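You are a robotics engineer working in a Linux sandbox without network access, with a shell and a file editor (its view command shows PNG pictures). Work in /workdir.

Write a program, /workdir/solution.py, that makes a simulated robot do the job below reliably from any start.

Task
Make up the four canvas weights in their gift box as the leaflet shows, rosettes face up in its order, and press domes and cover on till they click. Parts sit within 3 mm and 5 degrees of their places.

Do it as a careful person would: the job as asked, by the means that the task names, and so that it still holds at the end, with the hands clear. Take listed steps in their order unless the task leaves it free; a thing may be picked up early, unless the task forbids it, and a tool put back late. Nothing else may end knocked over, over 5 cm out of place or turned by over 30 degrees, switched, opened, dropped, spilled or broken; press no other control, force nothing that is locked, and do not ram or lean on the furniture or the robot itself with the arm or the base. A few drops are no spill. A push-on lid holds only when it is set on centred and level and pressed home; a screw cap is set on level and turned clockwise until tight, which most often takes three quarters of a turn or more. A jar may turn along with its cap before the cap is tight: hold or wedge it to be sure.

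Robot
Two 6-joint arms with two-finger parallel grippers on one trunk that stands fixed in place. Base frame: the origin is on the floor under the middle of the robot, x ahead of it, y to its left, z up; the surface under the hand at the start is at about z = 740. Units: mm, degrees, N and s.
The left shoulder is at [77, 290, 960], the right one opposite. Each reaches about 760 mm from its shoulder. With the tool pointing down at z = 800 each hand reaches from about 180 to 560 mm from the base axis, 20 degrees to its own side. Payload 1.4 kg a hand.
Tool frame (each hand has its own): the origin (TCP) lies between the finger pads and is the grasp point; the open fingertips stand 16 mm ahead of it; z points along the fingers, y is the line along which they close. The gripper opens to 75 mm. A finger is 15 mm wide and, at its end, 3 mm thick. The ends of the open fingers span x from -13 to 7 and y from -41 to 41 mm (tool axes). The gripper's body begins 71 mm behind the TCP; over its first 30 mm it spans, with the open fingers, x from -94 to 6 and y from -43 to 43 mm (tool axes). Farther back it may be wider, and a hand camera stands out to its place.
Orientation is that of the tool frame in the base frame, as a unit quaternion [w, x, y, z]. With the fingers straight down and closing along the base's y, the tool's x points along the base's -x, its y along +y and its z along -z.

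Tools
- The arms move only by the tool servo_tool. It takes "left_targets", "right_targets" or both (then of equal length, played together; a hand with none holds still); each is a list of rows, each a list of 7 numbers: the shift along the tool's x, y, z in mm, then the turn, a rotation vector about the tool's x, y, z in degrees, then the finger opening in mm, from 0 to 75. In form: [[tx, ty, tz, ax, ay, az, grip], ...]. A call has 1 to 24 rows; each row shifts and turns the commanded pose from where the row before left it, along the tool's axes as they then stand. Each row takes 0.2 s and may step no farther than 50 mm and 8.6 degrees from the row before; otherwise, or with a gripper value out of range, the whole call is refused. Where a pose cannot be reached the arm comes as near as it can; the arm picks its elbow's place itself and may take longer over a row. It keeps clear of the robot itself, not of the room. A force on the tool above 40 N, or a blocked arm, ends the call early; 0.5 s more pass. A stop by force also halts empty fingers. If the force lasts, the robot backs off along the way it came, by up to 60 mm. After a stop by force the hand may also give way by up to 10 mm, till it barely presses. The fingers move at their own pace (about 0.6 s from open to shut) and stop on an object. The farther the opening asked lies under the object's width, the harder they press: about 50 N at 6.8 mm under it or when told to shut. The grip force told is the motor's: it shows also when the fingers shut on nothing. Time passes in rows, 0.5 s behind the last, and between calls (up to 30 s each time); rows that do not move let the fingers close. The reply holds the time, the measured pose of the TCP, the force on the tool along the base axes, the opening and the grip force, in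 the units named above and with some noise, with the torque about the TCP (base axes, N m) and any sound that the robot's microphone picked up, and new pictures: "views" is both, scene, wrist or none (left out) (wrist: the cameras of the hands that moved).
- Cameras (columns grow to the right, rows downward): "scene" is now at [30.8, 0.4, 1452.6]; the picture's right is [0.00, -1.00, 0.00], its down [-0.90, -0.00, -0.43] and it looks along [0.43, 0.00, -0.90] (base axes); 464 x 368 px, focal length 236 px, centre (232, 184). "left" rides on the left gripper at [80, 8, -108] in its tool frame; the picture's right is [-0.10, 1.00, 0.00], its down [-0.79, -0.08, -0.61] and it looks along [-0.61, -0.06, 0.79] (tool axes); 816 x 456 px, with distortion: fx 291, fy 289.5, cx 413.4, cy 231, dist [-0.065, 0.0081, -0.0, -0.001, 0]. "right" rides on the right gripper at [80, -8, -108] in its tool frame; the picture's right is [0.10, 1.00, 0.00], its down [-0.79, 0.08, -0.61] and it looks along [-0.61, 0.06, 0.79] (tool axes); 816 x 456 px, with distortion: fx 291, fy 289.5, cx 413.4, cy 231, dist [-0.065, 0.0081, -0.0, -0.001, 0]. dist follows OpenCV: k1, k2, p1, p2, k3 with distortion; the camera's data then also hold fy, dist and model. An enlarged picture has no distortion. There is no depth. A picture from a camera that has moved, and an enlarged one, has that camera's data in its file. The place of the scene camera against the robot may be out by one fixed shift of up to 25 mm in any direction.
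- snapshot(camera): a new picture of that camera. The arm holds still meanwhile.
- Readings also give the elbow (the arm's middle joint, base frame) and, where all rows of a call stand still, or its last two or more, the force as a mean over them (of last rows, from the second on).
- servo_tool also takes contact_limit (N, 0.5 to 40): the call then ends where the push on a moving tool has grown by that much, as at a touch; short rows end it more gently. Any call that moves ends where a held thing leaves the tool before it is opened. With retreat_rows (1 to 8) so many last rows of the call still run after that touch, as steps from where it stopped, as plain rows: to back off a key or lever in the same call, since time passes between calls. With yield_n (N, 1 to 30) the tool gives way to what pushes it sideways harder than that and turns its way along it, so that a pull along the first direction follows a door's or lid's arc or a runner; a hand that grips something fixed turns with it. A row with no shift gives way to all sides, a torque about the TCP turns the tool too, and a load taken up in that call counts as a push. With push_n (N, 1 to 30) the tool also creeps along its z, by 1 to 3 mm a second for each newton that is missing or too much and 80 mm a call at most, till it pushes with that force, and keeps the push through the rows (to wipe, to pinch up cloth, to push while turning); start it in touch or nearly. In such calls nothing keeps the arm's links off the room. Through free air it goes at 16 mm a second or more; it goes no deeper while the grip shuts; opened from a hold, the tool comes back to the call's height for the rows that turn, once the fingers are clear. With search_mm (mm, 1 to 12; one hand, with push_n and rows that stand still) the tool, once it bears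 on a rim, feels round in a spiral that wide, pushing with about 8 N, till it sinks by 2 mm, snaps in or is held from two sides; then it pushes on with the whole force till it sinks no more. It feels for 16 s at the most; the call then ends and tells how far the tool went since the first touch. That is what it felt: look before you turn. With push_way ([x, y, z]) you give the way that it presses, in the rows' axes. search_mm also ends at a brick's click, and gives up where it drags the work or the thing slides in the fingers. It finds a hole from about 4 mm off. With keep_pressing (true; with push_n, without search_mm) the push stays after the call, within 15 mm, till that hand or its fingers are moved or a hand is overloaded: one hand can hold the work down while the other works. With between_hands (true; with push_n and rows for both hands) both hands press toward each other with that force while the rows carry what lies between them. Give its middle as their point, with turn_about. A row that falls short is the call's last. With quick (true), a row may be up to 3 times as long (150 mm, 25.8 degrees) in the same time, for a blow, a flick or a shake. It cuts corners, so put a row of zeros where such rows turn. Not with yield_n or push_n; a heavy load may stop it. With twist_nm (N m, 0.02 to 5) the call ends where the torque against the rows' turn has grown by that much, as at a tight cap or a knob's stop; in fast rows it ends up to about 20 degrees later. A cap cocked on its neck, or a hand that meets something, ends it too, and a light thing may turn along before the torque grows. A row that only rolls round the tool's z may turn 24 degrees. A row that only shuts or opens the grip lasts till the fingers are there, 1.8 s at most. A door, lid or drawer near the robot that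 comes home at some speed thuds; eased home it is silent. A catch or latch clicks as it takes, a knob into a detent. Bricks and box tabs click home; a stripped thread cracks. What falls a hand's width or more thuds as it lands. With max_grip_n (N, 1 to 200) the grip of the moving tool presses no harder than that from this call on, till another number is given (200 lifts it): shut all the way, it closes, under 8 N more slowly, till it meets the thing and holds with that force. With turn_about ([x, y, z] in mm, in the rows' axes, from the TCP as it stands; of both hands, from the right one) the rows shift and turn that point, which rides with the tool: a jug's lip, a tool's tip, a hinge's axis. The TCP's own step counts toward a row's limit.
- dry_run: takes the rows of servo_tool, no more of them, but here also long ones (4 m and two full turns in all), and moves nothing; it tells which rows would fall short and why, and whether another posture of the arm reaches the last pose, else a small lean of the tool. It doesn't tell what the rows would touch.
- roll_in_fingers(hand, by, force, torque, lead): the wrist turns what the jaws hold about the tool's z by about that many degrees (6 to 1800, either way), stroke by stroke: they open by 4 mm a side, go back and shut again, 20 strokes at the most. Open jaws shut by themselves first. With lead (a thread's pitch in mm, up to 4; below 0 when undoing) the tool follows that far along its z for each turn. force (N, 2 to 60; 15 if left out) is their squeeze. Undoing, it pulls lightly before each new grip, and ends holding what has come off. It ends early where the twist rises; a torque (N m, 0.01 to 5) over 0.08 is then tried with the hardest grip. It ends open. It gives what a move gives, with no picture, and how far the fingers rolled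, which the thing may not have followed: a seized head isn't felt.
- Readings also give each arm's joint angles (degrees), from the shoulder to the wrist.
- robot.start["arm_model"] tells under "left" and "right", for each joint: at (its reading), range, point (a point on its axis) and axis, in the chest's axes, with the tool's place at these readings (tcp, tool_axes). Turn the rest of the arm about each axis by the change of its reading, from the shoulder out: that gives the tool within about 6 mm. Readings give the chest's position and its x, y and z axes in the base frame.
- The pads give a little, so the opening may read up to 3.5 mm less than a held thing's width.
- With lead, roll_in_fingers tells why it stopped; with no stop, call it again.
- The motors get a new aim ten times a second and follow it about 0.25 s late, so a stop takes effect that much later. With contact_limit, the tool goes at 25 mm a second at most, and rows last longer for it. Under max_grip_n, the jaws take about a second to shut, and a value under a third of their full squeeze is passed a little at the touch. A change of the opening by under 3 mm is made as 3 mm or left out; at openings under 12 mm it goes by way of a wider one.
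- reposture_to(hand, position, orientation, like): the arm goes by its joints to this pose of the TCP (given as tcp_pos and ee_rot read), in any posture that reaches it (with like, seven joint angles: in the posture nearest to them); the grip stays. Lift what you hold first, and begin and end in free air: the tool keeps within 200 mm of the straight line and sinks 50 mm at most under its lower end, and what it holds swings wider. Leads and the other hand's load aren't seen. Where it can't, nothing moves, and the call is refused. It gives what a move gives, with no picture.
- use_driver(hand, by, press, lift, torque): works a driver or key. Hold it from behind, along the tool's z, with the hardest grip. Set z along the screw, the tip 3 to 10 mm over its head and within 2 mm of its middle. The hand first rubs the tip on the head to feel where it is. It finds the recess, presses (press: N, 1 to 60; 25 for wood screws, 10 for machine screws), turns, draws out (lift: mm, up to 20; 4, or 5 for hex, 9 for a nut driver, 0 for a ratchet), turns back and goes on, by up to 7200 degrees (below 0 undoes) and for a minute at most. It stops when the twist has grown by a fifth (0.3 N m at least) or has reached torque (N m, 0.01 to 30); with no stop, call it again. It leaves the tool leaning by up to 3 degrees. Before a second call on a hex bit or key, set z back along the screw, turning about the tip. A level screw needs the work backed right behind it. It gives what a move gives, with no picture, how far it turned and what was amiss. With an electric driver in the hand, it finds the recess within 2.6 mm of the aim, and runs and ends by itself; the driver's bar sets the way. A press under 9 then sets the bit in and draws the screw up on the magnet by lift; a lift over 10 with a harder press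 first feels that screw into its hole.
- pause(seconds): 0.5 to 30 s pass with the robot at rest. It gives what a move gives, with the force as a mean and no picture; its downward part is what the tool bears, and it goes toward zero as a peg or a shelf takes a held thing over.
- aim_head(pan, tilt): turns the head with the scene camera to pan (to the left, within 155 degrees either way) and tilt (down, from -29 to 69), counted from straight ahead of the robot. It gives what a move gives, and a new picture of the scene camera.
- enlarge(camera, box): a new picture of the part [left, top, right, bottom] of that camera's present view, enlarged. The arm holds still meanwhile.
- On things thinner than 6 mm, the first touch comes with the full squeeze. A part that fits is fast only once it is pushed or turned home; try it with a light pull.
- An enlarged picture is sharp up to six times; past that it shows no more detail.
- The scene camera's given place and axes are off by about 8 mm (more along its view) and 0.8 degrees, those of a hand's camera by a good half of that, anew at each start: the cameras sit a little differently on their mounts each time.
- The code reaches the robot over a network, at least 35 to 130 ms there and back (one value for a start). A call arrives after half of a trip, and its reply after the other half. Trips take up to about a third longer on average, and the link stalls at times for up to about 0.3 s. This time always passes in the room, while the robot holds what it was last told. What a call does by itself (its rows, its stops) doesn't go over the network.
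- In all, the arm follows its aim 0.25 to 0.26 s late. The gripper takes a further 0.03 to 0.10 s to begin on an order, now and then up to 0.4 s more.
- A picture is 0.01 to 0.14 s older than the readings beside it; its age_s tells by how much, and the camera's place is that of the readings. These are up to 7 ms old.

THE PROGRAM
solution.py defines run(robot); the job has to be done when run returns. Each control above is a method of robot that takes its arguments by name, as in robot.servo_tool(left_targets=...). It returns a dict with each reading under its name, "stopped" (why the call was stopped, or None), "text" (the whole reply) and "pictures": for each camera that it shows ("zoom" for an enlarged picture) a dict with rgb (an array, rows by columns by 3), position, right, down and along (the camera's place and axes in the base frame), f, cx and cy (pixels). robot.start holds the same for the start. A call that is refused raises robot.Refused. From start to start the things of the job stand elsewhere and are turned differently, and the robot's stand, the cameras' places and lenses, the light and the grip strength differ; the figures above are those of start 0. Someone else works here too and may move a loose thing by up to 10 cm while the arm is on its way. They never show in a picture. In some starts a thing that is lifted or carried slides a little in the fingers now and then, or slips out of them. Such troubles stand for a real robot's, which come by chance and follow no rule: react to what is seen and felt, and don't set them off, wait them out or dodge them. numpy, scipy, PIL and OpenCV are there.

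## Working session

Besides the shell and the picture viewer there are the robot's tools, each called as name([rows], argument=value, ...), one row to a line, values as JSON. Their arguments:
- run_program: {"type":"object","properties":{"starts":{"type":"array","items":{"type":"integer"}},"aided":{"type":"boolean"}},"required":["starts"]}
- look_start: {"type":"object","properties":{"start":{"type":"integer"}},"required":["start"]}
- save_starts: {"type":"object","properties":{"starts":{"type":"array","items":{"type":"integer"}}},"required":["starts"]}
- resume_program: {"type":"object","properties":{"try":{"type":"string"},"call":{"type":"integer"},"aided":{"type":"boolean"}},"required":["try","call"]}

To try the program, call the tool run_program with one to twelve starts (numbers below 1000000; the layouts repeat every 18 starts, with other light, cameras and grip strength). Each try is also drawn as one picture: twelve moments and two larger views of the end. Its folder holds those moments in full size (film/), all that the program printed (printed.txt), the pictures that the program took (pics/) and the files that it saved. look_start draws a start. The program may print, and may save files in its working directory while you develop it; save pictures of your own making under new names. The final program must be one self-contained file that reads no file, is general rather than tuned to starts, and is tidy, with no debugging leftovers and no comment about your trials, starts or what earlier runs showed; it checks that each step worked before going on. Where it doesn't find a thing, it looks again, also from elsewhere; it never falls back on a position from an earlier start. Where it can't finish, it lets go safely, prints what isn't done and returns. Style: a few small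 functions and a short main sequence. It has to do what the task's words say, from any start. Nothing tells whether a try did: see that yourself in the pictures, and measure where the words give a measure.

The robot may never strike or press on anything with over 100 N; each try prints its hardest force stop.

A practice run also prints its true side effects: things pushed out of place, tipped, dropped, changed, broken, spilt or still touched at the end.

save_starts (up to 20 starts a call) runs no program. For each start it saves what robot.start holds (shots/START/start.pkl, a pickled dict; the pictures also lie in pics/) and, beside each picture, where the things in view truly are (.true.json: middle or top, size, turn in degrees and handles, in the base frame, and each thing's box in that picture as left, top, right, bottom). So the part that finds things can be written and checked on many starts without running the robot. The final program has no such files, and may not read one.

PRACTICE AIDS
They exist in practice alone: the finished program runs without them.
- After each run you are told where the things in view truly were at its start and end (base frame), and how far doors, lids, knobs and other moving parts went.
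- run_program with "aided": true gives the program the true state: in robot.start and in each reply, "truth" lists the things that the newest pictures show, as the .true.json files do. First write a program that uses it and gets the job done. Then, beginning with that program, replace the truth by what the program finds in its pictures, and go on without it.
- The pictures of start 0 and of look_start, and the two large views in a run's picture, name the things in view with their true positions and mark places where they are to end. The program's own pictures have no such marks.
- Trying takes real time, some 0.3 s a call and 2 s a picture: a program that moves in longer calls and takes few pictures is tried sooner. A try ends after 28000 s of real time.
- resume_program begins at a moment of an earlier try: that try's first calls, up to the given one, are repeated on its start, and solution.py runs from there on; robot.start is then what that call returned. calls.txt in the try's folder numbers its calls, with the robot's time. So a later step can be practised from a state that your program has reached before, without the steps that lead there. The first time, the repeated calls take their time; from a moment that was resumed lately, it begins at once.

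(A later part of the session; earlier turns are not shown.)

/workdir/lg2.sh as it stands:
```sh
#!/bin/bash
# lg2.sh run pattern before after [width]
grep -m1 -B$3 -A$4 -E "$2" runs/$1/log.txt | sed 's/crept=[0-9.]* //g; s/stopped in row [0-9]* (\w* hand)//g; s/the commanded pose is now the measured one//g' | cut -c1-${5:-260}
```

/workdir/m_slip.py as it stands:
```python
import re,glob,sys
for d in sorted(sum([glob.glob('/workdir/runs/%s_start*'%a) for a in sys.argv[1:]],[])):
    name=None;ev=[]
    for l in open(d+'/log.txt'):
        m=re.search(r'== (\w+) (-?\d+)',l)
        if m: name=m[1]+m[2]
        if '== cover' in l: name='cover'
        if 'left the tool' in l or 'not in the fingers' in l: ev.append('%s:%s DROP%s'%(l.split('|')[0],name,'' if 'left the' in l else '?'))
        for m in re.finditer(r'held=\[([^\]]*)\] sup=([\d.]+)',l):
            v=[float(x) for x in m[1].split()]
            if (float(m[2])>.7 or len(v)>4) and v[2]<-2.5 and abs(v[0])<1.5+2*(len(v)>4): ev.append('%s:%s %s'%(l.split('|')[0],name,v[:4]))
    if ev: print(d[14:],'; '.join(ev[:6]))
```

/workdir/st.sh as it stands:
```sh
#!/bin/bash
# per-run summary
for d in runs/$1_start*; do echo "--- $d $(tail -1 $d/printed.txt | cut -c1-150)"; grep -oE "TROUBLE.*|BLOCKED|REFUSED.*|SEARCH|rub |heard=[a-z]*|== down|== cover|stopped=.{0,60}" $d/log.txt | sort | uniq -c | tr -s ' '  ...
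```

run_program(starts=[54,55,58,59,60,61,62,63,66,67,69,70])

```text
start 54: the program ran to its end; ended at 1132 s after 825 calls; force stops 0; side effects: none; picture: runs/043_start54/film.png
truly, at the start (base frame, mm): gift box base middle [373.0, 23.0, 748.0], turned -92.0 degrees; weight shell middle [211.0, 226.0, 750.0], turned 2.0 degrees; steel slug middle [407.0, 199.0, 746.0], turned 107.0 degrees; rosette disc middle [455.0, -213.0, 757.0], turned -72.0 degrees; weight shell middle [229.0, 306.0, 750.0], turned 127.0 degrees; steel slug middle [230.0, 160.0, 746.0], turned -166.0 degrees; rosette disc middle [367.0, -167.0, 757.0], turned -72.0 degrees; weight shell middle [316.0, 301.0, 750.0], turned 116.0 degrees; steel slug middle [393.0, 264.0, 746.0], turned -174.0 degrees; rosette disc middle [433.0, -146.0, 757.0], turned -72.0 degrees; weight shell middle [228.0, 75.0, 750.0], turned 47.0 degrees; steel slug middle [316.0, 227.0, 746.0], turned -72.0 degrees; rosette disc middle [388.0, -234.0, 757.0], turned -72.0 degrees; gold-rimmed dome middle [251.0, -40.0, 749.0], turned 109.0 degrees; gold-rimmed dome middle [274.0, -165.0, 749.0], turned 102.0 degrees; gold-rimmed dome middle [394.0, -345.0, 749.0], turned -34.0 degrees
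truly, at the end (base frame, mm): gift box base middle [374.0, 24.0, 748.0], turned -92.0 degrees; weight shell middle [373.0, -5.0, 760.0], turned 85.0 degrees; steel slug middle [373.0, -4.0, 760.0], turned 61.0 degrees; rosette disc middle [377.0, 108.0, 769.0], turned -33.0 degrees; weight shell middle [376.0, 108.0, 760.0], turned 163.0 degrees; steel slug middle [371.0, -61.0, 760.0], turned -74.0 degrees; rosette disc middle [375.0, 52.0, 769.0], turned -158.0 degrees; weight shell middle [374.0, 52.0, 760.0], turned 43.0 degrees; steel slug middle [376.0, 108.0, 760.0], turned 144.0 degrees; rosette disc middle [373.0, -5.0, 769.0], turned -50.0 degrees; weight shell middle [371.0, -60.0, 760.0], turned 48.0 degrees; steel slug middle [374.0, 52.0, 760.0], turned -113.0 degrees; rosette disc middle [372.0, -60.0, 769.0], turned -31.0 degrees; gold-rimmed dome middle [376.0, 108.0, 775.0], turned 95.0 degrees; gold-rimmed dome middle [374.0, 52.0, 775.0], turned -11.0 degrees; gold-rimmed dome middle [371.0, -60.0, 775.0], turned 28.0 degrees
The box is made up and closed.

start 55: the program ran to its end; ended at 1208 s after 880 calls; force stops 0; side effects: none; picture: runs/043_start55/film.png
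truly, at the start (base frame, mm): gift box base middle [536.0, -84.0, 748.0], turned -88.0 degrees; weight shell middle [557.0, 154.0, 750.0], turned 49.0 degrees; steel slug middle [658.0, 101.0, 746.0], turned -34.0 degrees; rosette disc middle [651.0, -354.0, 757.0], turned -99.0 degrees; weight shell middle [401.0, 164.0, 750.0], turned -78.0 degrees; steel slug middle [671.0, 189.0, 746.0], turned -20.0 degrees; rosette disc middle [594.0, -273.0, 757.0], turned -99.0 degrees; weight shell middle [473.0, 163.0, 750.0], turned -90.0 degrees; steel slug middle [358.0, 84.0, 746.0], turned -113.0 degrees; rosette disc middle [663.0, -285.0, 757.0], turned -99.0 degrees; weight shell middle [393.0, 13.0, 750.0], turned -68.0 degrees; steel slug middle [436.0, 102.0, 746.0], turned -95.0 degrees; rosette disc middle [582.0, -342.0, 757.0], turned -99.0 degrees; gold-rimmed dome middle [353.0, -91.0, 749.0], turned 27.0 degrees; gold-rimmed dome middle [368.0, -351.0, 749.0], turned -161.0 degrees; gold-rimmed dome middle [420.0, -227.0, 749.0], turned -160.0 degrees
truly, at the end (base frame, mm): gift box base middle [536.0, -83.0, 748.0], turned -88.0 degrees; weight shell middle [537.0, -111.0, 760.0], turned 7.0 degrees; rosette disc middle [533.0, 1.0, 769.0], turned -32.0 degrees; weight shell middle [533.0, 1.0, 760.0], turned -103.0 degrees; rosette disc middle [534.0, -55.0, 769.0], turned -44.0 degrees; weight shell middle [535.0, -55.0, 760.0], turned -112.0 degrees; steel slug middle [538.0, -167.0, 760.0], turned -122.0 degrees; rosette disc middle [536.0, -111.0, 769.0], turned -36.0 degrees; weight shell middle [538.0, -167.0, 760.0], turned -155.0 degrees; steel slug middle [536.0, -110.0, 760.0], turned -96.0 degrees; rosette disc middle [538.0,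 -166.0, 769.0], turned -36.0 degrees; gold-rimmed dome middle [533.0, 1.0, 775.0], turned 34.0 degrees; gold-rimmed dome middle [537.0, -111.0, 775.0], turned 123.0 degrees; gold-rimmed dome middle [535.0, -55.0, 775.0], turned -53.0 degrees; gold-rimmed dome middle [538.0, -167.0, 775.0], turned -124.0 degrees; box cover middle [536.0, -83.0, 769.0], turned 92.0 degrees
The box is made up and closed.

start 58: the program ran to its end; ended at 1337 s after 954 calls; force stops 0; side effects: none; picture: runs/043_start58/film.png
truly, at the start (base frame, mm): gift box base middle [495.0, 144.0, 748.0], turned -92.0 degrees; weight shell middle [421.0, 441.0, 750.0], turned 168.0 degrees; steel slug middle [378.0, 53.0, 746.0], turned -173.0 degrees; rosette disc middle [594.0, -101.0, 757.0], turned -80.0 degrees; weight shell middle [395.0, 212.0, 750.0], turned 70.0 degrees; steel slug middle [532.0, 398.0, 746.0], turned 175.0 degrees; rosette disc middle [513.0, -43.0, 757.0], turned -80.0 degrees; weight shell middle [372.0, 126.0, 750.0], turned -156.0 degrees; steel slug middle [459.0, 352.0, 746.0], turned 156.0 degrees; rosette disc middle [582.0, -32.0, 757.0], turned -80.0 degrees; weight shell middle [582.0, 302.0, 750.0], turned -38.0 degrees; steel slug middle [609.0, 386.0, 746.0], turned 98.0 degrees; rosette disc middle [525.0, -112.0, 757.0], turned -80.0 degrees; gold-rimmed dome middle [351.0, -66.0, 749.0], turned -53.0 degrees; gold-rimmed dome middle [569.0, -219.0, 749.0], turned -4.0 degrees; gold-rimmed dome middle [412.0, -297.0, 749.0], turned -8.0 degrees
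truly, at the end (base frame, mm): gift box base middle [497.0, 144.0, 748.0], turned -92.0 degrees; weight shell middle [499.0, 228.0, 760.0], turned 52.0 degrees; steel slug middle [494.0, 60.0, 760.0], turned 91.0 degrees; rosette disc middle [499.0, 228.0, 769.0], turned 9.0 degrees; weight shell middle [496.0, 116.0, 760.0], turned -29.0 degrees; rosette disc middle [497.0, 171.0, 769.0], turned -108.0 degrees; weight shell middle [494.0, 60.0, 760.0], turned 99.0 degrees; steel slug middle [496.0, 117.0, 760.0], turned -144.0 degrees; rosette disc middle [496.0, 117.0, 769.0], turned -60.0 degrees; weight shell middle [497.0, 171.0, 760.0], turned -132.0 degrees; rosette disc middle [494.0, 61.0, 769.0], turned -45.0 degrees; gold-rimmed dome middle [499.0, 228.0, 775.0], turned -29.0 degrees; gold-rimmed dome middle [496.0, 116.0, 775.0], turned 60.0 degrees; gold-rimmed dome middle [494.0, 60.0, 775.0], turned -58.0 degrees; gold-rimmed dome middle [497.0, 171.0, 775.0], turned 110.0 degrees; box cover middle [497.0, 144.0, 769.0], turned -92.0 degrees
The box is made up and closed.

start 59: the program ran to its end; ended at 1116 s after 826 calls; force stops 0; side effects: none; picture: runs/043_start59/film.png
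truly, at the start (base frame, mm): gift box base middle [421.0, 65.0, 748.0], turned -94.0 degrees; weight shell middle [322.0, 376.0, 750.0], turned 87.0 degrees; steel slug middle [428.0, 237.0, 746.0], turned -66.0 degrees; rosette disc middle [530.0, -170.0, 757.0], turned -90.0 degrees; weight shell middle [253.0, 1.0, 750.0], turned -111.0 degrees; steel slug middle [500.0, 346.0, 746.0], turned -144.0 degrees; rosette disc middle [460.0, -100.0, 757.0], turned -90.0 degrees; weight shell middle [401.0, 332.0, 750.0], turned 10.0 degrees; steel slug middle [255.0, 299.0, 746.0], turned 71.0 degrees; rosette disc middle [530.0, -100.0, 757.0], turned -90.0 degrees; weight shell middle [283.0, 94.0, 750.0], turned 59.0 degrees; steel slug middle [574.0, 344.0, 746.0], turned 138.0 degrees; rosette disc middle [460.0, -170.0, 757.0], turned -90.0 degrees; gold-rimmed dome middle [331.0, -19.0, 749.0], turned -69.0 degrees; gold-rimmed dome middle [247.0, -301.0, 749.0], turned -31.0 degrees; gold-rimmed dome middle [568.0, -272.0, 749.0], turned -134.0 degrees
truly, at the end (base frame, mm): gift box base middle [425.0, 64.0, 748.0], turned -93.0 degrees; weight shell middle [430.0, 148.0, 760.0], turned 6.0 degrees; steel slug middle [421.0, -20.0, 760.0], turned -169.0 degrees; rosette disc middle [430.0, 148.0, 769.0], turned -55.0 degrees; weight shell middle [421.0, -20.0, 760.0], turned -139.0 degrees; steel slug middle [430.0, 149.0, 760.0], turned 158.0 degrees; rosette disc middle [426.0, 93.0, 769.0], turned -83.0 degrees; weight shell middle [426.0, 92.0, 760.0], turned -67.0 degrees; steel slug middle [425.0, 36.0, 760.0], turned 147.0 degrees; rosette disc middle [425.0, 37.0, 769.0], turned -58.0 degrees; weight shell middle [424.0, 36.0, 760.0],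 turned 26.0 degrees; rosette disc middle [421.0, -20.0, 769.0], turned -25.0 degrees; gold-rimmed dome middle [430.0, 148.0, 775.0], turned -102.0 degrees; gold-rimmed dome middle [421.0, -20.0, 775.0], turned -96.0 degrees; gold-rimmed dome middle [424.0, 36.0, 775.0], turned -80.0 degrees; gold-rimmed dome middle [426.0, 92.0, 775.0], turned 172.0 degrees
The box is made up and closed.

start 60: the program ran to its end; ended at 1247 s after 961 calls; force stops 0; side effects: none; picture: runs/043_start60/film.png
truly, at the start (base frame, mm): gift box base middle [430.0, 9.0, 748.0], turned -88.0 degrees; weight shell middle [275.0, 127.0, 750.0], turned 88.0 degrees; steel slug middle [245.0, 297.0, 746.0], turned -152.0 degrees; rosette disc middle [579.0, -238.0, 757.0], turned -65.0 degrees; weight shell middle [342.0, 277.0, 750.0], turned 23.0 degrees; steel slug middle [252.0, 208.0, 746.0], turned -7.0 degrees; rosette disc middle [486.0, -205.0, 757.0], turned -65.0 degrees; weight shell middle [240.0, 36.0, 750.0], turned 169.0 degrees; steel slug middle [603.0, 208.0, 746.0], turned -164.0 degrees; rosette disc middle [549.0, -175.0, 757.0], turned -65.0 degrees; weight shell middle [438.0, 235.0, 750.0], turned 105.0 degrees; steel slug middle [505.0, 250.0, 746.0], turned -10.0 degrees; rosette disc middle [516.0, -268.0, 757.0], turned -65.0 degrees; gold-rimmed dome middle [270.0, -171.0, 749.0], turned -80.0 degrees; gold-rimmed dome middle [346.0, 139.0, 749.0], turned -9.0 degrees; gold-rimmed dome middle [318.0, -16.0, 749.0], turned -17.0 degrees
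truly, at the end (base frame, mm): gift box base middle [429.0, 10.0, 748.0], turned -87.0 degrees; weight shell middle [431.0, -19.0, 760.0], turned 133.0 degrees; steel slug middle [425.0, 94.0, 760.0], turned 106.0 degrees; rosette disc middle [425.0, 93.0, 769.0], turned -24.0 degrees; weight shell middle [425.0, 94.0, 760.0], turned 2.0 degrees; steel slug middle [433.0, -74.0, 760.0], turned -30.0 degrees; rosette disc middle [427.0, 38.0, 769.0], turned -142.0 degrees; weight shell middle [433.0, -74.0, 760.0], turned -178.0 degrees; steel slug middle [431.0, -19.0, 760.0], turned 165.0 degrees; rosette disc middle [431.0, -18.0, 769.0], turned -11.0 degrees; weight shell middle [427.0, 38.0, 760.0], turned 66.0 degrees; rosette disc middle [433.0, -74.0, 769.0], turned -70.0 degrees; gold-rimmed dome middle [431.0, -19.0, 775.0], turned -161.0 degrees; gold-rimmed dome middle [425.0, 94.0, 775.0], turned -40.0 degrees; gold-rimmed dome middle [427.0, 38.0, 775.0], turned -17.0 degrees; gold-rimmed dome middle [433.0, -74.0, 775.0], turned 0.0 degrees
The box is made up and closed.

start 61: the program ran to its end; ended at 1430 s after 1070 calls; force stops 0; side effects: none; picture: runs/043_start61/film.png
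truly, at the start (base frame, mm): gift box base middle [469.0, 61.0, 748.0], turned -95.0 degrees; weight shell middle [299.0, 253.0, 750.0], turned -173.0 degrees; steel slug middle [392.0, 118.0, 746.0], turned -69.0 degrees; rosette disc middle [580.0, -188.0, 757.0], turned -101.0 degrees; weight shell middle [379.0, 368.0, 750.0], turned -48.0 degrees; steel slug middle [381.0, -21.0, 746.0], turned 86.0 degrees; rosette disc middle [525.0, -106.0, 757.0], turned -101.0 degrees; weight shell middle [314.0, -52.0, 750.0], turned 154.0 degrees; steel slug middle [432.0, 234.0, 746.0], turned -8.0 degrees; rosette disc middle [594.0, -119.0, 757.0], turned -101.0 degrees; weight shell middle [573.0, 308.0, 750.0], turned -109.0 degrees; steel slug middle [436.0, 285.0, 746.0], turned -82.0 degrees; rosette disc middle [511.0, -174.0, 757.0], turned -101.0 degrees; gold-rimmed dome middle [321.0, 139.0, 749.0], turned -128.0 degrees; gold-rimmed dome middle [493.0, -321.0, 749.0], turned 109.0 degrees; gold-rimmed dome middle [318.0, -140.0, 749.0], turned 32.0 degrees
truly, at the end (base frame, mm): gift box base middle [465.0, 60.0, 748.0], turned -95.0 degrees; weight shell middle [462.0, 32.0, 760.0], turned -107.0 degrees; steel slug middle [461.0, 32.0, 760.0], turned 6.0 degrees; rosette disc middle [471.0, 144.0, 769.0], turned -51.0 degrees; weight shell middle [472.0, 144.0, 760.0], turned -143.0 degrees; steel slug middle [457.0, -23.0, 760.0], turned -14.0 degrees; rosette disc middle [466.0, 89.0, 769.0], turned -65.0 degrees; weight shell middle [457.0, -23.0, 760.0], turned 35.0 degrees; steel slug middle [466.0, 89.0, 760.0], turned -23.0 degrees; rosette disc middle [461.0, 32.0, 769.0], turned -65.0 degrees; weight shell middle [467.0, 88.0, 760.0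], turned -74.0 degrees; steel slug middle [471.0, 144.0, 760.0], turned -133.0 degrees; rosette disc middle [457.0, -23.0, 769.0], turned -65.0 degrees; gold-rimmed dome middle [472.0, 144.0, 775.0], turned -176.0 degrees; gold-rimmed dome middle [457.0, -23.0, 775.0], turned 41.0 degrees; gold-rimmed dome middle [467.0, 88.0, 775.0], turned 112.0 degrees
The box is made up and closed.

start 62: the program ran to its end; ended at 766 s after 572 calls; force stops 0; side effects: none; picture: runs/043_start62/film.png
truly, at the start (base frame, mm): gift box base middle [455.0, 127.0, 748.0], turned -95.0 degrees; weight shell middle [448.0, 381.0, 750.0], turned 97.0 degrees; steel slug middle [282.0, 180.0, 746.0], turned -29.0 degrees; rosette disc middle [531.0, -141.0, 757.0], turned -90.0 degrees; weight shell middle [351.0, 225.0, 750.0], turned 59.0 degrees; steel slug middle [324.0, 300.0, 746.0], turned 95.0 degrees; rosette disc middle [461.0, -71.0, 757.0], turned -90.0 degrees; weight shell middle [392.0, 307.0, 750.0], turned -80.0 degrees; steel slug middle [608.0, 425.0, 746.0], turned 82.0 degrees; rosette disc middle [531.0, -71.0, 757.0], turned -90.0 degrees; weight shell middle [319.0, 390.0, 750.0], turned 63.0 degrees; steel slug middle [480.0, 299.0, 746.0], turned 103.0 degrees; rosette disc middle [461.0, -141.0, 757.0], turned -90.0 degrees; gold-rimmed dome middle [363.0, -28.0, 749.0], turned -15.0 degrees; gold-rimmed dome middle [456.0, -239.0, 749.0], turned 61.0 degrees; gold-rimmed dome middle [324.0, -213.0, 749.0], turned -44.0 degrees
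truly, at the end (base frame, mm): gift box base middle [455.0, 126.0, 748.0], turned -95.0 degrees; weight shell middle [458.0, 154.0, 760.0], turned 124.0 degrees; steel slug middle [447.0, 42.0, 760.0], turned -122.0 degrees; rosette disc middle [531.0, -141.0, 757.0], turned -90.0 degrees; weight shell middle [448.0, 43.0, 760.0], turned 85.0 degrees; steel slug middle [458.0, 154.0, 760.0], turned 15.0 degrees; rosette disc middle [461.0, -71.0, 757.0], turned -90.0 degrees; weight shell middle [453.0, 98.0, 760.0], turned 151.0 degrees; steel slug middle [462.0, 210.0, 765.0], turned 11.0 degrees; rosette disc middle [531.0, -71.0, 757.0], turned -90.0 degrees; weight shell middle [462.0, 210.0, 760.0], turned 75.0 degrees; steel slug middle [453.0, 98.0, 760.0], turned 150.0 degrees; rosette disc middle [461.0, -141.0, 757.0], turned -90.0 degrees; gold-rimmed dome middle [363.0, -28.0, 749.0], turned -15.0 degrees; gold-rimmed dome middle [456.0, -239.0, 749.0], turned 61.0 degrees; gold-rimmed dome middle [324.0, -213.0, 749.0], turned -44.0 degrees
Not done: slugs, discs, domes, cover (the slug part is out of reach).

start 63: the program ran to its end; ended at 1284 s after 921 calls; force stops 0; side effects: none; picture: runs/043_start63/film.png
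truly, at the start (base frame, mm): gift box base middle [452.0, 115.0, 748.0], turned -87.0 degrees; weight shell middle [289.0, 309.0, 750.0], turned -171.0 degrees; steel slug middle [518.0, 405.0, 746.0], turned 99.0 degrees; rosette disc middle [623.0, -120.0, 757.0], turned -85.0 degrees; weight shell middle [303.0, 230.0, 750.0], turned -33.0 degrees; steel slug middle [313.0, 426.0, 746.0], turned 67.0 degrees; rosette disc middle [547.0, -56.0, 757.0], turned -85.0 degrees; weight shell middle [375.0, 321.0, 750.0], turned -98.0 degrees; steel slug middle [584.0, 328.0, 746.0], turned -125.0 degrees; rosette disc middle [617.0, -50.0, 757.0], turned -85.0 degrees; weight shell middle [464.0, 279.0, 750.0], turned -12.0 degrees; steel slug middle [628.0, 399.0, 746.0], turned -44.0 degrees; rosette disc middle [554.0, -126.0, 757.0], turned -85.0 degrees; gold-rimmed dome middle [302.0, -167.0, 749.0], turned -151.0 degrees; gold-rimmed dome middle [441.0, -231.0, 749.0], turned 20.0 degrees; gold-rimmed dome middle [301.0, 122.0, 749.0], turned 137.0 degrees
truly, at the end (base frame, mm): gift box base middle [452.0, 114.0, 748.0], turned -86.0 degrees; weight shell middle [449.0, 142.0, 760.0], turned 107.0 degrees; steel slug middle [449.0, 142.0, 760.0], turned -44.0 degrees; rosette disc middle [446.0, 199.0, 769.0], turned -36.0 degrees; weight shell middle [457.0, 30.0, 760.0], turned -139.0 degrees; steel slug middle [445.0, 199.0, 760.0], turned -4.0 degrees; rosette disc middle [449.0, 142.0, 769.0], turned -47.0 degrees; weight shell middle [446.0, 198.0, 760.0], turned -112.0 degrees; rosette disc middle [453.0, 86.0, 769.0], turned -35.0 degrees; weight shell middle [453.0, 86.0, 760.0], turned -180.0 degrees; rosette disc middle [457.0, 30.0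, 769.0], turned -51.0 degrees; gold-rimmed dome middle [453.0, 86.0, 775.0], turned -148.0 degrees; gold-rimmed dome middle [457.0, 30.0, 775.0], turned -58.0 degrees; gold-rimmed dome middle [446.0, 198.0, 775.0], turned 112.0 degrees; gold-rimmed dome middle [449.0, 142.0, 775.0], turned 93.0 degrees; box cover middle [452.0, 114.0, 769.0], turned -86.0 degrees
The box is made up and closed.

start 66: the program ran to its end; ended at 1107 s after 945 calls; force stops 0; side effects: none; picture: runs/043_start66/film.png
truly, at the start (base frame, mm): gift box base middle [395.0, 43.0, 748.0], turned -48.0 degrees; weight shell middle [304.0, 200.0, 750.0], turned 62.0 degrees; steel slug middle [642.0, 284.0, 746.0], turned 35.0 degrees; rosette disc middle [531.0, -231.0, 757.0], turned -90.0 degrees; weight shell middle [311.0, 277.0, 750.0], turned -83.0 degrees; steel slug middle [382.0, 192.0, 746.0], turned 8.0 degrees; rosette disc middle [460.0, -162.0, 757.0], turned -90.0 degrees; weight shell middle [579.0, 222.0, 750.0], turned 97.0 degrees; steel slug middle [582.0, 294.0, 746.0], turned -41.0 degrees; rosette disc middle [530.0, -161.0, 757.0], turned -90.0 degrees; weight shell middle [380.0, 287.0, 750.0], turned -96.0 degrees; steel slug middle [476.0, 234.0, 746.0], turned -147.0 degrees; rosette disc middle [461.0, -232.0, 757.0], turned -90.0 degrees; gold-rimmed dome middle [337.0, -319.0, 749.0], turned -92.0 degrees; gold-rimmed dome middle [366.0, -249.0, 749.0], turned -86.0 degrees; gold-rimmed dome middle [327.0, -173.0, 749.0], turned -131.0 degrees
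truly, at the end (base frame, mm): gift box base middle [395.0, 46.0, 748.0], turned -48.0 degrees; weight shell middle [451.0, -16.0, 760.0], turned 86.0 degrees; steel slug middle [376.0, 67.0, 760.0], turned 6.0 degrees; rosette disc middle [338.0, 108.0, 769.0], turned 3.0 degrees; weight shell middle [376.0, 67.0, 760.0], turned -118.0 degrees; steel slug middle [452.0, -16.0, 760.0], turned -17.0 degrees; rosette disc middle [376.0, 67.0, 769.0], turned -150.0 degrees; steel slug middle [338.0, 108.0, 760.0], turned 36.0 degrees; rosette disc middle [414.0, 26.0, 769.0], turned -16.0 degrees; weight shell middle [338.0, 108.0, 760.0], turned -130.0 degrees; rosette disc middle [451.0, -16.0, 769.0], turned -152.0 degrees; gold-rimmed dome middle [451.0, -16.0, 775.0], turned -141.0 degrees; gold-rimmed dome middle [376.0, 67.0, 775.0], turned -136.0 degrees; gold-rimmed dome middle [338.0, 108.0, 775.0], turned 147.0 degrees; gold-rimmed dome middle [414.0, 25.0, 775.0], turned 33.0 degrees; box cover middle [395.0, 46.0, 770.0], turned -48.0 degrees
Not done: cover (the box is not in sight).

start 67: the program ran to its end; ended at 1083 s after 770 calls; force stops 0; side effects: none; picture: runs/043_start67/film.png
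truly, at the start (base frame, mm): gift box base middle [340.0, -67.0, 748.0], turned -88.0 degrees; weight shell middle [211.0, 152.0, 750.0], turned -82.0 degrees; steel slug middle [341.0, 183.0, 746.0], turned 94.0 degrees; rosette disc middle [377.0, -317.0, 757.0], turned -75.0 degrees; weight shell middle [363.0, 106.0, 750.0], turned 97.0 degrees; steel slug middle [531.0, 96.0, 746.0], turned -117.0 degrees; rosette disc middle [292.0, -267.0, 757.0], turned -75.0 degrees; weight shell middle [288.0, 104.0, 750.0], turned -18.0 degrees; steel slug middle [449.0, 217.0, 746.0], turned 141.0 degrees; rosette disc middle [359.0, -249.0, 757.0], turned -75.0 degrees; weight shell middle [248.0, 6.0, 750.0], turned 146.0 degrees; steel slug middle [435.0, 100.0, 746.0], turned 50.0 degrees; rosette disc middle [310.0, -335.0, 757.0], turned -75.0 degrees; gold-rimmed dome middle [246.0, -86.0, 749.0], turned 156.0 degrees; gold-rimmed dome middle [523.0, -277.0, 749.0], turned 71.0 degrees; gold-rimmed dome middle [204.0, -270.0, 749.0], turned -125.0 degrees
truly, at the end (base frame, mm): gift box base middle [340.0, -67.0, 748.0], turned -88.0 degrees; weight shell middle [338.0, 17.0, 760.0], turned -114.0 degrees; steel slug middle [338.0, -39.0, 760.0], turned 35.0 degrees; rosette disc middle [338.0, 17.0, 769.0], turned -22.0 degrees; weight shell middle [339.0, -39.0, 760.0], turned 79.0 degrees; steel slug middle [342.0, -151.0, 760.0], turned -152.0 degrees; rosette disc middle [339.0, -39.0, 769.0], turned 7.0 degrees; weight shell middle [340.0, -95.0, 760.0], turned -12.0 degrees; steel slug middle [338.0, 17.0, 760.0], turned 105.0 degrees; rosette disc middle [341.0, -95.0, 769.0], turned -31.0 degrees; weight shell middle [342.0, -151.0, 760.0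], turned -112.0 degrees; steel slug middle [340.0, -94.0, 760.0], turned 95.0 degrees; rosette disc middle [341.0, -151.0, 769.0], turned -6.0 degrees; gold-rimmed dome middle [338.0, 17.0, 775.0], turned 143.0 degrees; gold-rimmed dome middle [523.0, -277.0, 749.0], turned 71.0 degrees; gold-rimmed dome middle [204.0, -270.0, 749.0], turned -125.0 degrees
Not done: domes, cover (the dome part is out of reach).

start 69: the program ran to its end; ended at 1129 s after 842 calls; force stops 0; side effects: none; picture: runs/043_start69/film.png
truly, at the start (base frame, mm): gift box base middle [415.0, 11.0, 748.0], turned -92.0 degrees; weight shell middle [260.0, 212.0, 750.0], turned 125.0 degrees; steel slug middle [593.0, 257.0, 746.0], turned -149.0 degrees; rosette disc middle [565.0, -161.0, 757.0], turned -87.0 degrees; weight shell middle [322.0, 121.0, 750.0], turned -41.0 degrees; steel slug middle [277.0, 41.0, 746.0], turned -21.0 degrees; rosette disc middle [492.0, -95.0, 757.0], turned -87.0 degrees; weight shell middle [283.0, -28.0, 750.0], turned 59.0 degrees; steel slug middle [403.0, 191.0, 746.0], turned -62.0 degrees; rosette disc middle [562.0, -92.0, 757.0], turned -87.0 degrees; weight shell middle [422.0, 270.0, 750.0], turned -89.0 degrees; steel slug middle [286.0, 310.0, 746.0], turned -24.0 degrees; rosette disc middle [495.0, -165.0, 757.0], turned -87.0 degrees; gold-rimmed dome middle [456.0, -326.0, 749.0], turned -40.0 degrees; gold-rimmed dome middle [243.0, -271.0, 749.0], turned -101.0 degrees; gold-rimmed dome middle [370.0, -180.0, 749.0], turned -18.0 degrees
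truly, at the end (base frame, mm): gift box base middle [415.0, 11.0, 748.0], turned -92.0 degrees; weight shell middle [416.0, 39.0, 760.0], turned 116.0 degrees; rosette disc middle [418.0, 95.0, 769.0], turned -55.0 degrees; weight shell middle [413.0, -17.0, 760.0], turned -124.0 degrees; steel slug middle [412.0, -73.0, 760.0], turned -31.0 degrees; rosette disc middle [415.0, 40.0, 769.0], turned -55.0 degrees; weight shell middle [412.0, -73.0, 760.0], turned 39.0 degrees; steel slug middle [414.0, -16.0, 760.0], turned -163.0 degrees; rosette disc middle [413.0, -17.0, 769.0], turned -56.0 degrees; weight shell middle [418.0, 95.0, 760.0], turned -158.0 degrees; steel slug middle [418.0, 95.0, 760.0], turned -101.0 degrees; rosette disc middle [412.0, -73.0, 769.0], turned -102.0 degrees; gold-rimmed dome middle [412.0, -73.0, 775.0], turned 13.0 degrees; gold-rimmed dome middle [416.0, 39.0, 775.0], turned -80.0 degrees; gold-rimmed dome middle [418.0, 95.0, 775.0], turned 113.0 degrees; gold-rimmed dome middle [413.0, -17.0, 775.0], turned -32.0 degrees
The box is made up and closed.

start 70: the program ran to its end; ended at 1138 s after 845 calls; force stops 0; side effects: none; picture: runs/043_start70/film.png
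truly, at the start (base frame, mm): gift box base middle [361.0, 135.0, 748.0], turned -86.0 degrees; weight shell middle [232.0, 191.0, 750.0], turned 22.0 degrees; steel slug middle [404.0, 323.0, 746.0], turned -16.0 degrees; rosette disc middle [475.0, -149.0, 757.0], turned -86.0 degrees; weight shell middle [214.0, 364.0, 750.0], turned 12.0 degrees; steel slug middle [468.0, 296.0, 746.0], turned -89.0 degrees; rosette disc middle [401.0, -84.0, 757.0], turned -86.0 degrees; weight shell middle [220.0, 272.0, 750.0], turned -22.0 degrees; steel slug middle [446.0, 390.0, 746.0], turned 165.0 degrees; rosette disc middle [470.0, -80.0, 757.0], turned -86.0 degrees; weight shell middle [305.0, 383.0, 750.0], turned 67.0 degrees; steel slug middle [570.0, 394.0, 746.0], turned 134.0 degrees; rosette disc middle [405.0, -154.0, 757.0], turned -86.0 degrees; gold-rimmed dome middle [241.0, 43.0, 749.0], turned 137.0 degrees; gold-rimmed dome middle [223.0, -67.0, 749.0], turned -24.0 degrees; gold-rimmed dome middle [307.0, -95.0, 749.0], turned -69.0 degrees
truly, at the end (base frame, mm): gift box base middle [361.0, 135.0, 748.0], turned -86.0 degrees; weight shell middle [366.0, 51.0, 760.0], turned 154.0 degrees; steel slug middle [362.0, 108.0, 760.0], turned -71.0 degrees; rosette disc middle [355.0, 219.0, 769.0], turned -74.0 degrees; weight shell middle [359.0, 164.0, 760.0], turned -113.0 degrees; steel slug middle [366.0, 51.0, 760.0], turned -129.0 degrees; rosette disc middle [358.0, 163.0, 769.0], turned 15.0 degrees; weight shell middle [362.0, 108.0, 760.0], turned -121.0 degrees; steel slug middle [358.0, 164.0, 760.0], turned 110.0 degrees; rosette disc middle [362.0, 108.0, 769.0], turned 132.0 degrees; weight shell middle [354.0, 219.0, 760.0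], turned 32.0 degrees; rosette disc middle [366.0, 52.0, 769.0], turned -14.0 degrees; gold-rimmed dome middle [354.0, 219.0, 775.0], turned 148.0 degrees; gold-rimmed dome middle [359.0, 164.0, 775.0], turned -98.0 degrees; gold-rimmed dome middle [362.0, 108.0, 775.0], turned -12.0 degrees; gold-rimmed dome middle [366.0, 51.0, 775.0], turned -12.0 degrees
The box is made up and closed.
```

```bash
cd /workdir
./st.sh 043; python3 m_slip.py 043 | cut -c1-250
```

```text
--- runs/043_start54 The box is made up and closed.
 1 == cover; 3 BLOCKED; 1 TROUBLE the shell part is not where it was; 5 heard=snap; 2 rub ;
--- runs/043_start55 The box is made up and closed.
 1 == cover; 4 BLOCKED; 1 TROUBLE the shell part is not where it was; 5 heard=snap; 2 rub ;
--- runs/043_start58 The box is made up and closed.
 2 == cover; 1 == down; 5 BLOCKED; 1 TROUBLE the slug part is not where it was; 5 heard=snap;
--- runs/043_start59 The box is made up and closed.
 1 == cover; 1 BLOCKED; 5 heard=snap; 2 rub ;
--- runs/043_start60 The box is made up and closed.
 2 == cover; 6 BLOCKED; 1 TROUBLE the left arm stopped: stopped in row 7 (left hand): the held thing left the tool; the commanded pose is now the measured one; 1 TROUBLE the shell part is not where it was; 5 heard=snap; 2 rub ; 1 stopped=stopped in row 7 (left hand): the held thing left the tool; ;
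--- runs/043_start61 The box is made up and closed.
 4 == cover; 3 BLOCKED; 2 TROUBLE the cover does not go down on the box; 1 TROUBLE the cover part is not where it was; 5 heard=snap; 1 rub ;
--- runs/043_start62 Not done: slugs, discs, domes, cover (the slug part is out of reach).
 1 TROUBLE the left arm stopped: stopped in row 5 (left hand): the held thing left the tool; the commanded pose is now the measured one; 1 TROUBLE the slug part is not in the fingers; 12 TROUBLE the slug part is out of reach; 2 rub ; 1 stopped=stopped in row 5 (left hand): the held thing left the tool; ;
--- runs/043_start63 The box is made up and closed.
 1 == cover; 3 BLOCKED; 1 TROUBLE the slug part is not where it was; 5 heard=snap; 2 rub ;
--- runs/043_start66 Not done: cover (the box is not in sight).
 2 == cover; 1 BLOCKED; 12 TROUBLE the box is not in sight; 1 TROUBLE the dome part is not where it was; 1 TROUBLE the left arm stopped: stopped in row 4 (left hand): the held thing left the tool; the commanded pose is now the measured one; 4 heard=snap; 1 stopped=stopped in row 4 (left hand): the held thing left the tool; ;
--- runs/043_start67 Not done: domes, cover (the dome part is out of reach).
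 1 BLOCKED; 1 TROUBLE the dome part is not where it was; 14 TROUBLE the dome part is out of reach; 1 TROUBLE the left arm stopped: stopped in row 4 (left hand): the held thing left the tool; the commanded pose is now the measured one; 2 heard=snap; 2 rub ; 1 stopped=stopped in row 4 (left hand): the held thing left the tool; ;
--- runs/043_start69 The box is made up and closed.
 1 == cover; 2 BLOCKED; 5 heard=snap; 2 rub ;
--- runs/043_start70 The box is made up and closed.
 1 == cover; 3 BLOCKED; 5 heard=snap; 1 rub ;
043_start55 126:cover [0.6, 2.5, -5.3, -0.0]
043_start60 131:cover DROP
043_start62 17:shell-28 DROP; 68:slug84 DROP?
043_start63 49:slug-28 [-0.8, 0.0, -2.7, 2.6]; 131:cover [-0.0, 2.0, -2.8, 0.3]
043_start66 26:shell28 [0.1, 0.0, -4.7, -2.7]; 66:red-84 [-0.3, -0.1, -4.7, 0.4]; 128:cover DROP
043_start67 40:slug-28 DROP
```

```bash
cd /workdir && ./lg2.sh 043_start62 "== slug 84" 0 26 330; echo; ./lg2.sh 043_start67 "TROUBLE the dome part is not" 3 8 330; echo; ./lg2.sh 043_start66 "== cover" 0 22 300
```

```text
58| == slug 84 left 3.32 20 11
60| loc=[5.9 1.5 0.1] z=0.13 sup=0.91 looks=1.00 loc=[-0.5 0.0 0.3] z=0.45 sup=0.94 looks=1.00 miss=[1.0 -0.1 -1.2] w=29.10
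60| held=[1.3 0.0 0.4 -0.2] sup=0.96 held=[-0.1 0.0 0.0 0.1] sup=0.97 box=0.80 moved=[-1.6 -1.9 -1.5] shell=[0.0 -0.2] s=0.78 miss=[-3.5 1.1 10.9]
61| held=[0.8 -0.0 -0.5 -0.3] sup=0.99 box=0.82 moved=[-0.3 -0.4 0.5] shell=[0.1 -0.3] s=0.79 miss=[1.0 -0.4 0.5]
62| held=[-0.6 0.1 0.3 0.2] sup=0.96 box=0.88 moved=[0.2 -0.0 -0.5] shell=[0.1 -0.4] s=0.76 miss=[-0.5 0.6 0.2]
63| box=0.73 moved=[-0.7 0.2 0.3] RES [-0.4 -0.6 0.1 2.1 -1.4] 0.45 1.00 RES [2.0 0.4 5.2 2.7 -18.7] 0.73 1.00
64| rub [0.5 -5.0 0.0] [-1.9 -0.5 2.0] [-2.7 1.4 8.3]
64| box=0.71 moved=[1.1 -0.1 -0.2] RES [-0.9 -1.2 0.0 1.3 0.2] 0.52 1.00 RES [1.9 0.3 5.2 3.1 -18.7] 0.77 1.00
65| 8 10.10 11 13.70 14 16.40 17 18.50 20 21.90 23 25.00 26 27.60 29 29.40 32 32.30 [-11.7 -0.1 -12.7]
65| box=0.64 moved=[-1.0 -2.7 -1.1] RES [-0.2 -0.6 0.1 2.3 -0.4] 0.43 0.97 RES [0.6 2.1 5.3 14.7 -8.6] 0.98 1.00
66| == slug 84 left 2.17 10 -50
68| loc=[1.4 1.7 -0.3] z=18.51 sup=0.89 looks=1.00 loc=[-0.3 -0.1 -0.0] z=18.50 sup=0.92 looks=1.00 miss=[0.4 0.0 0.5] w=0.00
68| TROUBLE the slug part is not in the fingers
68| BOX=[1.5 2.5 0.8] head=0.78 by=[2.3 -0.5 1.9 0.0 -0.0 0.4] map re512,-158 ye443,-89 gr511,-88 bl442,-159 do345,-46 do349,62 do306,-231 do437,-256 sl528,101 co546,206
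68| == slug 84 None inf 0 0
68| TROUBLE the slug part is out of reach
68| BOX=[1.6 2.5 0.8] head=0.77 by=[2.3 -0.6 1.9 0.0 -0.0 0.4] map re512,-158 ye443,-89 gr511,-88 bl442,-159 do345,-46 do349,62 do306,-231 do437,-256 sl528,101 co546,206
68| == slug 84 None inf 0 0
68| TROUBLE the slug part is out of reach
68| BOX=[1.6 2.5 0.8] head=0.78 by=[2.3 -0.6 1.9 0.0 -0.0 0.4] map re512,-158 ye443,-89 gr511,-88 bl442,-159 do345,-46 do349,62 do306,-231 do437,-256 sl528,101 co546,206
68| == slug 84 None inf 0 0
68| TROUBLE the slug part is out of reach
68| BOX=[1.6 2.5 0.8] head=0.77 by=[2.3 -0.5 2.0 0.0 -0.0 0.4] map re512,-158 ye443,-89 gr511,-88 bl442,-159 do345,-46 do349,62 do306,-231 do437,-256 sl528,101 co546,206
68| == slug 84 None inf 0 0
68| TROUBLE the slug part is out of reach
68| BOX=[1.6 2.5 0.8] head=0.78 by=[2.3 -0.6 1.9 0.0 -0.0 0.4] map re512,-158 ye443,-89 gr511,-88 bl442,-159 do345,-46 do349,62 do306,-231 do437,-256 sl528,101 co546,206
68| == slug 84 None inf 0 0

93| box=0.76 moved=[1.5 1.4 0.4] RES [0.2 0.1 0.3 -0.3 -0.1] 0.81 0.95
94| 8 11.40 11 15.80 14 17.60 heard=snap 17 19.50 [-2.7 1.7 -4.0]
94| == dome -28 left 4.97 -12 -2
95| loc=[-3.1 -1.5 2.0] z=1.98 sup=0.60 looks=0.03 TROUBLE the dome part is not where it was
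95| BOX=[0.6 -1.0 -2.3] head=0.79 by=[1.1 0.2 -1.6 -0.0 0.0 0.1] map do488,-275 do174,-265 do163,-156 co420,-68
95| == dome -28 left 5.51 -24 12
97| loc=[-2.3 -1.0 1.5] z=1.51 sup=0.91 looks=0.53 loc=[0.7 -0.2 -0.2] z=1.31 sup=0.93 looks=0.53 miss=[-0.7 0.6 0.1] w=46.40
97| held=[0.5 0.0 -0.1 0.3] sup=0.93 held=[0.9 -0.1 -1.0 -5.6] sup=0.82 box=0.76 moved=[0.9 0.6 -0.5] shell=[-0.2 0.5] s=0.71 miss=[-2.8 -1.6 15.4]
98| held=[0.0 0.0 -0.1 0.1] sup=0.84 box=0.82 moved=[-0.1 -0.2 0.5] shell=[-0.2 0.5] s=0.00 miss=[-0.5 0.2 -0.9]
99| box=0.75 moved=[1.0 0.0 -0.1] RES [0.5 -1.2 0.9 -0.1 -0.5] 0.90 0.97
100| 8 10.40 11 12.80 heard=snap 14 16.20 [-0.2 0.2 -4.4]
100| == dome 28 None inf 0 0

111| == cover left 7.68 [0.0 1.4 21.7 3.4 158.9 19.5]
111| head=0.89 by=[2.6 0.9 -4.1 0.0 0.0 -0.6] sup=0.78
112| sup=0.80
113| sup=0.74
114| miss=[-0.0 -0.4 -2.0 0.1 0.1 -0.2] w=63.70
116| box=0.63 moved=[1.6 -2.2 -0.2] held=[0.5 0.6 1.0 0.3 0.4 0.1] sup=0.76 rel 46 [-3.2 -0.1 48.1 0.3 -0.7 0.1] [2.2 -1.3 -1.0]
118| box=0.64 moved=[-0.2 0.1 -0.2] held=[0.1 -0.0 0.0 -0.1 0.0 -0.0] sup=0.73 rel 46 [-0.6 0.2 44.8 0.6 -2.1 0.1] [1.7 -0.9 -0.9]
120| held=[0.6 0.0 0.3 0.2 -0.6 -0.2] sup=0.68 rel 12 [1.3 -0.2 11.7 0.3 -0.4 -0.2] [-0.9 1.6 -0.8]
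122| held=[-0.1 -0.0 0.0 0.1 -0.0 -0.1] sup=0.65 rel 12 [0.0 0.1 12.2 0.5 -0.0 -0.1] [0.6 0.0 -1.2]
124| held=[0.7 -0.1 -0.2 -0.3 0.2 0.3] sup=0.59 rel 1 [0.6 0.8 2.0 -0.7 -0.1 0.3] [-0.7 0.8 5.7]
124| box=0.72 moved=[-0.2 0.9 -1.3] RES [-1.5 -0.9 2.1 -1.2 -0.1 0.2] 0.67 RES [-5.3 -2.8 6.7 -4.4 -0.1 0.3] 0.76
125| == cover left 0.17 [0.0 0.0 22.9 0.0 180.0 0.0]
125| head=0.77 by=[0.6 0.6 -2.3 0.0 -0.0 -0.6] sup=0.63
126| sup=0.69
127| sup=0.65
128| miss=[1.2 -0.6 0.4 0.3 0.0 0.1] w=60.50
128| stopped=: the held thing left the tool;  stopped in row 4 (left ha=the held thing left the tool;  TROUBLE the left arm stopped: : the held thing left the tool; 
128| TROUBLE the box is not in sight
128| TROUBLE the box is not in sight
128| TROUBLE the box is not in sight
128| TROUBLE the box is not in sight
128| TROUBLE the box is not in sight
128| TROUBLE the box is not in sight
```

```bash
cd /workdir && for s in 67 62 54 55; do grep -E "off=|^[0-9]+\| \(|map " runs/043_start$s/log.txt | head -4 | sed 's/crept=[0-9.]* //g; s/sup=[0-9.]* //g' | cut -c1-330; done; grep -A3 "== dome -28 left 5.51" runs/043_start67/log.txt >/dev/null; grep " v9[67] " runs/043_start67/trace.txt | cut -c1-150 | tail -8
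```

```text
0| ('red', 'yellow', 'green', 'blue') [327.1 -62.2 756.2]
6| right off=[-0.0 0.2 1.1 4.9 1.6 0.1] stand=[0.1 -0.1 -2.2 -0.6 -0.3 0.0] mount=[-8.7 -0.3 6.8 0.1 -0.1 -0.3]
12| left off=[0.8 0.6 0.6 -3.7 2.3 -0.2] stand=[-22.2 -1.9 0.5 -0.1 -1.0 0.0] mount=[-2.7 1.9 -3.5 0.2 -0.1 -0.5]
12| head=0.98 by=[0.1 0.0 0.1 -0.0 0.0 -0.1] map re343,-313 ye259,-263 gr326,-246 bl276,-331 sh184,157 sh336,109 sh260,108 sh219,10 do216,-82 do488,-275 do174,-265 do163,-156 sl314,187 sl406,102 sl50
0| ('blue', 'green', 'yellow', 'red') [450.1 125.7 740.4]
6| left off=[0.0 0.0 1.3 1.2 -2.0 6.3] stand=[-0.0 -0.3 0.4 0.4 -0.2 0.0] mount=[2.0 3.0 4.7 0.0 0.0 0.0]
9| right off=[-0.1 0.2 0.3 -0.4 0.9 0.6] stand=[-3.6 -5.3 -6.5 0.6 -1.1 0.0] mount=[-0.6 -1.1 -7.4 -0.0 -0.0 0.1]
9| head=0.97 by=[-0.2 0.3 0.5 0.1 -0.0 -0.1] map re512,-158 ye443,-89 gr511,-88 bl442,-159 sh302,374 sh431,366 sh376,291 sh334,209 do345,-46 do349,62 do306,-231 do437,-256 sl264,163 sl306,283 sl462,2
0| ('blue', 'green', 'yellow', 'red') [373.5 23.9 742.8]
6| left off=[0.0 0.0 1.2 0.1 2.7 -1.8] stand=[-0.0 -0.2 3.7 0.1 -0.0 0.0] mount=[-3.0 0.3 -0.8 0.1 -0.1 0.0]
12| right off=[-0.0 0.1 0.8 -0.2 0.4 1.3] stand=[1.5 0.9 1.6 -0.5 -0.2 0.0] mount=[-6.0 7.7 1.2 -0.1 -0.1 -0.2]
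12| head=0.98 by=[-0.1 0.2 0.3 -0.0 0.0 0.0] map re448,-206 ye361,-160 gr428,-139 bl382,-227 sh227,315 sh207,235 sh313,309 sh224,83 do245,-31 do268,-157 do239,-285 do388,-338 sl226,168 sl312,235 sl40
0| ('red', 'yellow', 'green', 'blue') [533.3 -79.2 754.9]
5| right off=[-0.0 0.1 0.4 -0.7 0.9 1.0] stand=[-0.0 -0.2 1.7 -0.2 -0.1 0.0] mount=[-1.1 1.2 3.3 0.2 -0.0 -0.0]
8| left off=[0.1 0.2 0.2 0.1 2.9 -1.1] stand=[-0.5 -1.6 -0.3 0.5 -0.2 0.0] mount=[-2.6 -2.9 -0.1 0.3 0.1 -0.3]
8| head=0.99 by=[0.0 -0.1 0.0 0.0 0.0 -0.0] map re657,-351 ye598,-272 gr667,-282 bl588,-341 sh467,162 sh552,155 sh390,10 sh397,162 do352,-95 do422,-229 do373,-354 do463,-446 sl354,80 sl431,100 sl663
615 v96 l rows3 g66 [201.2, -148.6, 771.0] F[0.6, -1.0, 1.1] w66.5 gf0 q[59.0, 71.1, 0.0, 50.0, 69.8, 64.1, 71.0] 
616 v96 l rows2 g66 [201.3, -148.9, 768.5] F[1.5, -0.6, 2.4] w66.1 gf0 q[59.0, 71.4, 0.0, 50.1, 69.4, 64.0, 71.3] 
618 v97 l rows1 g-1 [201.7, -148.2, 769.4] F[0.6, -1.1, 0.4] w66.1 gf0 q[58.9, 71.3, 0.0, 50.1, 69.6, 64.0, 71.2] 
619 v97 l rows1 g0 [202.3, -148.0, 768.7] F[-2.5, 4.2, -0.1] w46.4 gf17 q[58.8, 71.4, 0.0, 50.0, 69.8, 64.0, 71.3] 
620 v97 l rows3 g0 [201.5, -146.0, 781.4] F[1.5, -3.2, -1.5] w46.4 gf16 q[58.7, 70.1, 0.0, 49.9, 71.8, 64.0, 71.2] 
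622 v97 l rows24 g0 [328.9, -29.4, 815.4] F[1.6, -3.8, -1.1] w46.4 gf17 q[61.9, 59.7, 0.0, 59.1, 74.5, 106.2, -57.6] 
623 v97 l rows2 g0 [335.9, -29.5, 806.2] F[0.8, 0.4, 0.6] w46.4 gf16 q[62.1, 59.8, 0.0, 61.6, 71.4, 108.2, -63.4] 
624 v97 l rows1 g-1 [335.8, -29.5, 806.2] F[1.1, 0.4, 0.1] w46.4 gf16 q[62.1, 59.8, 0.0, 61.6, 71.4, 108.2, -63.4] 
```

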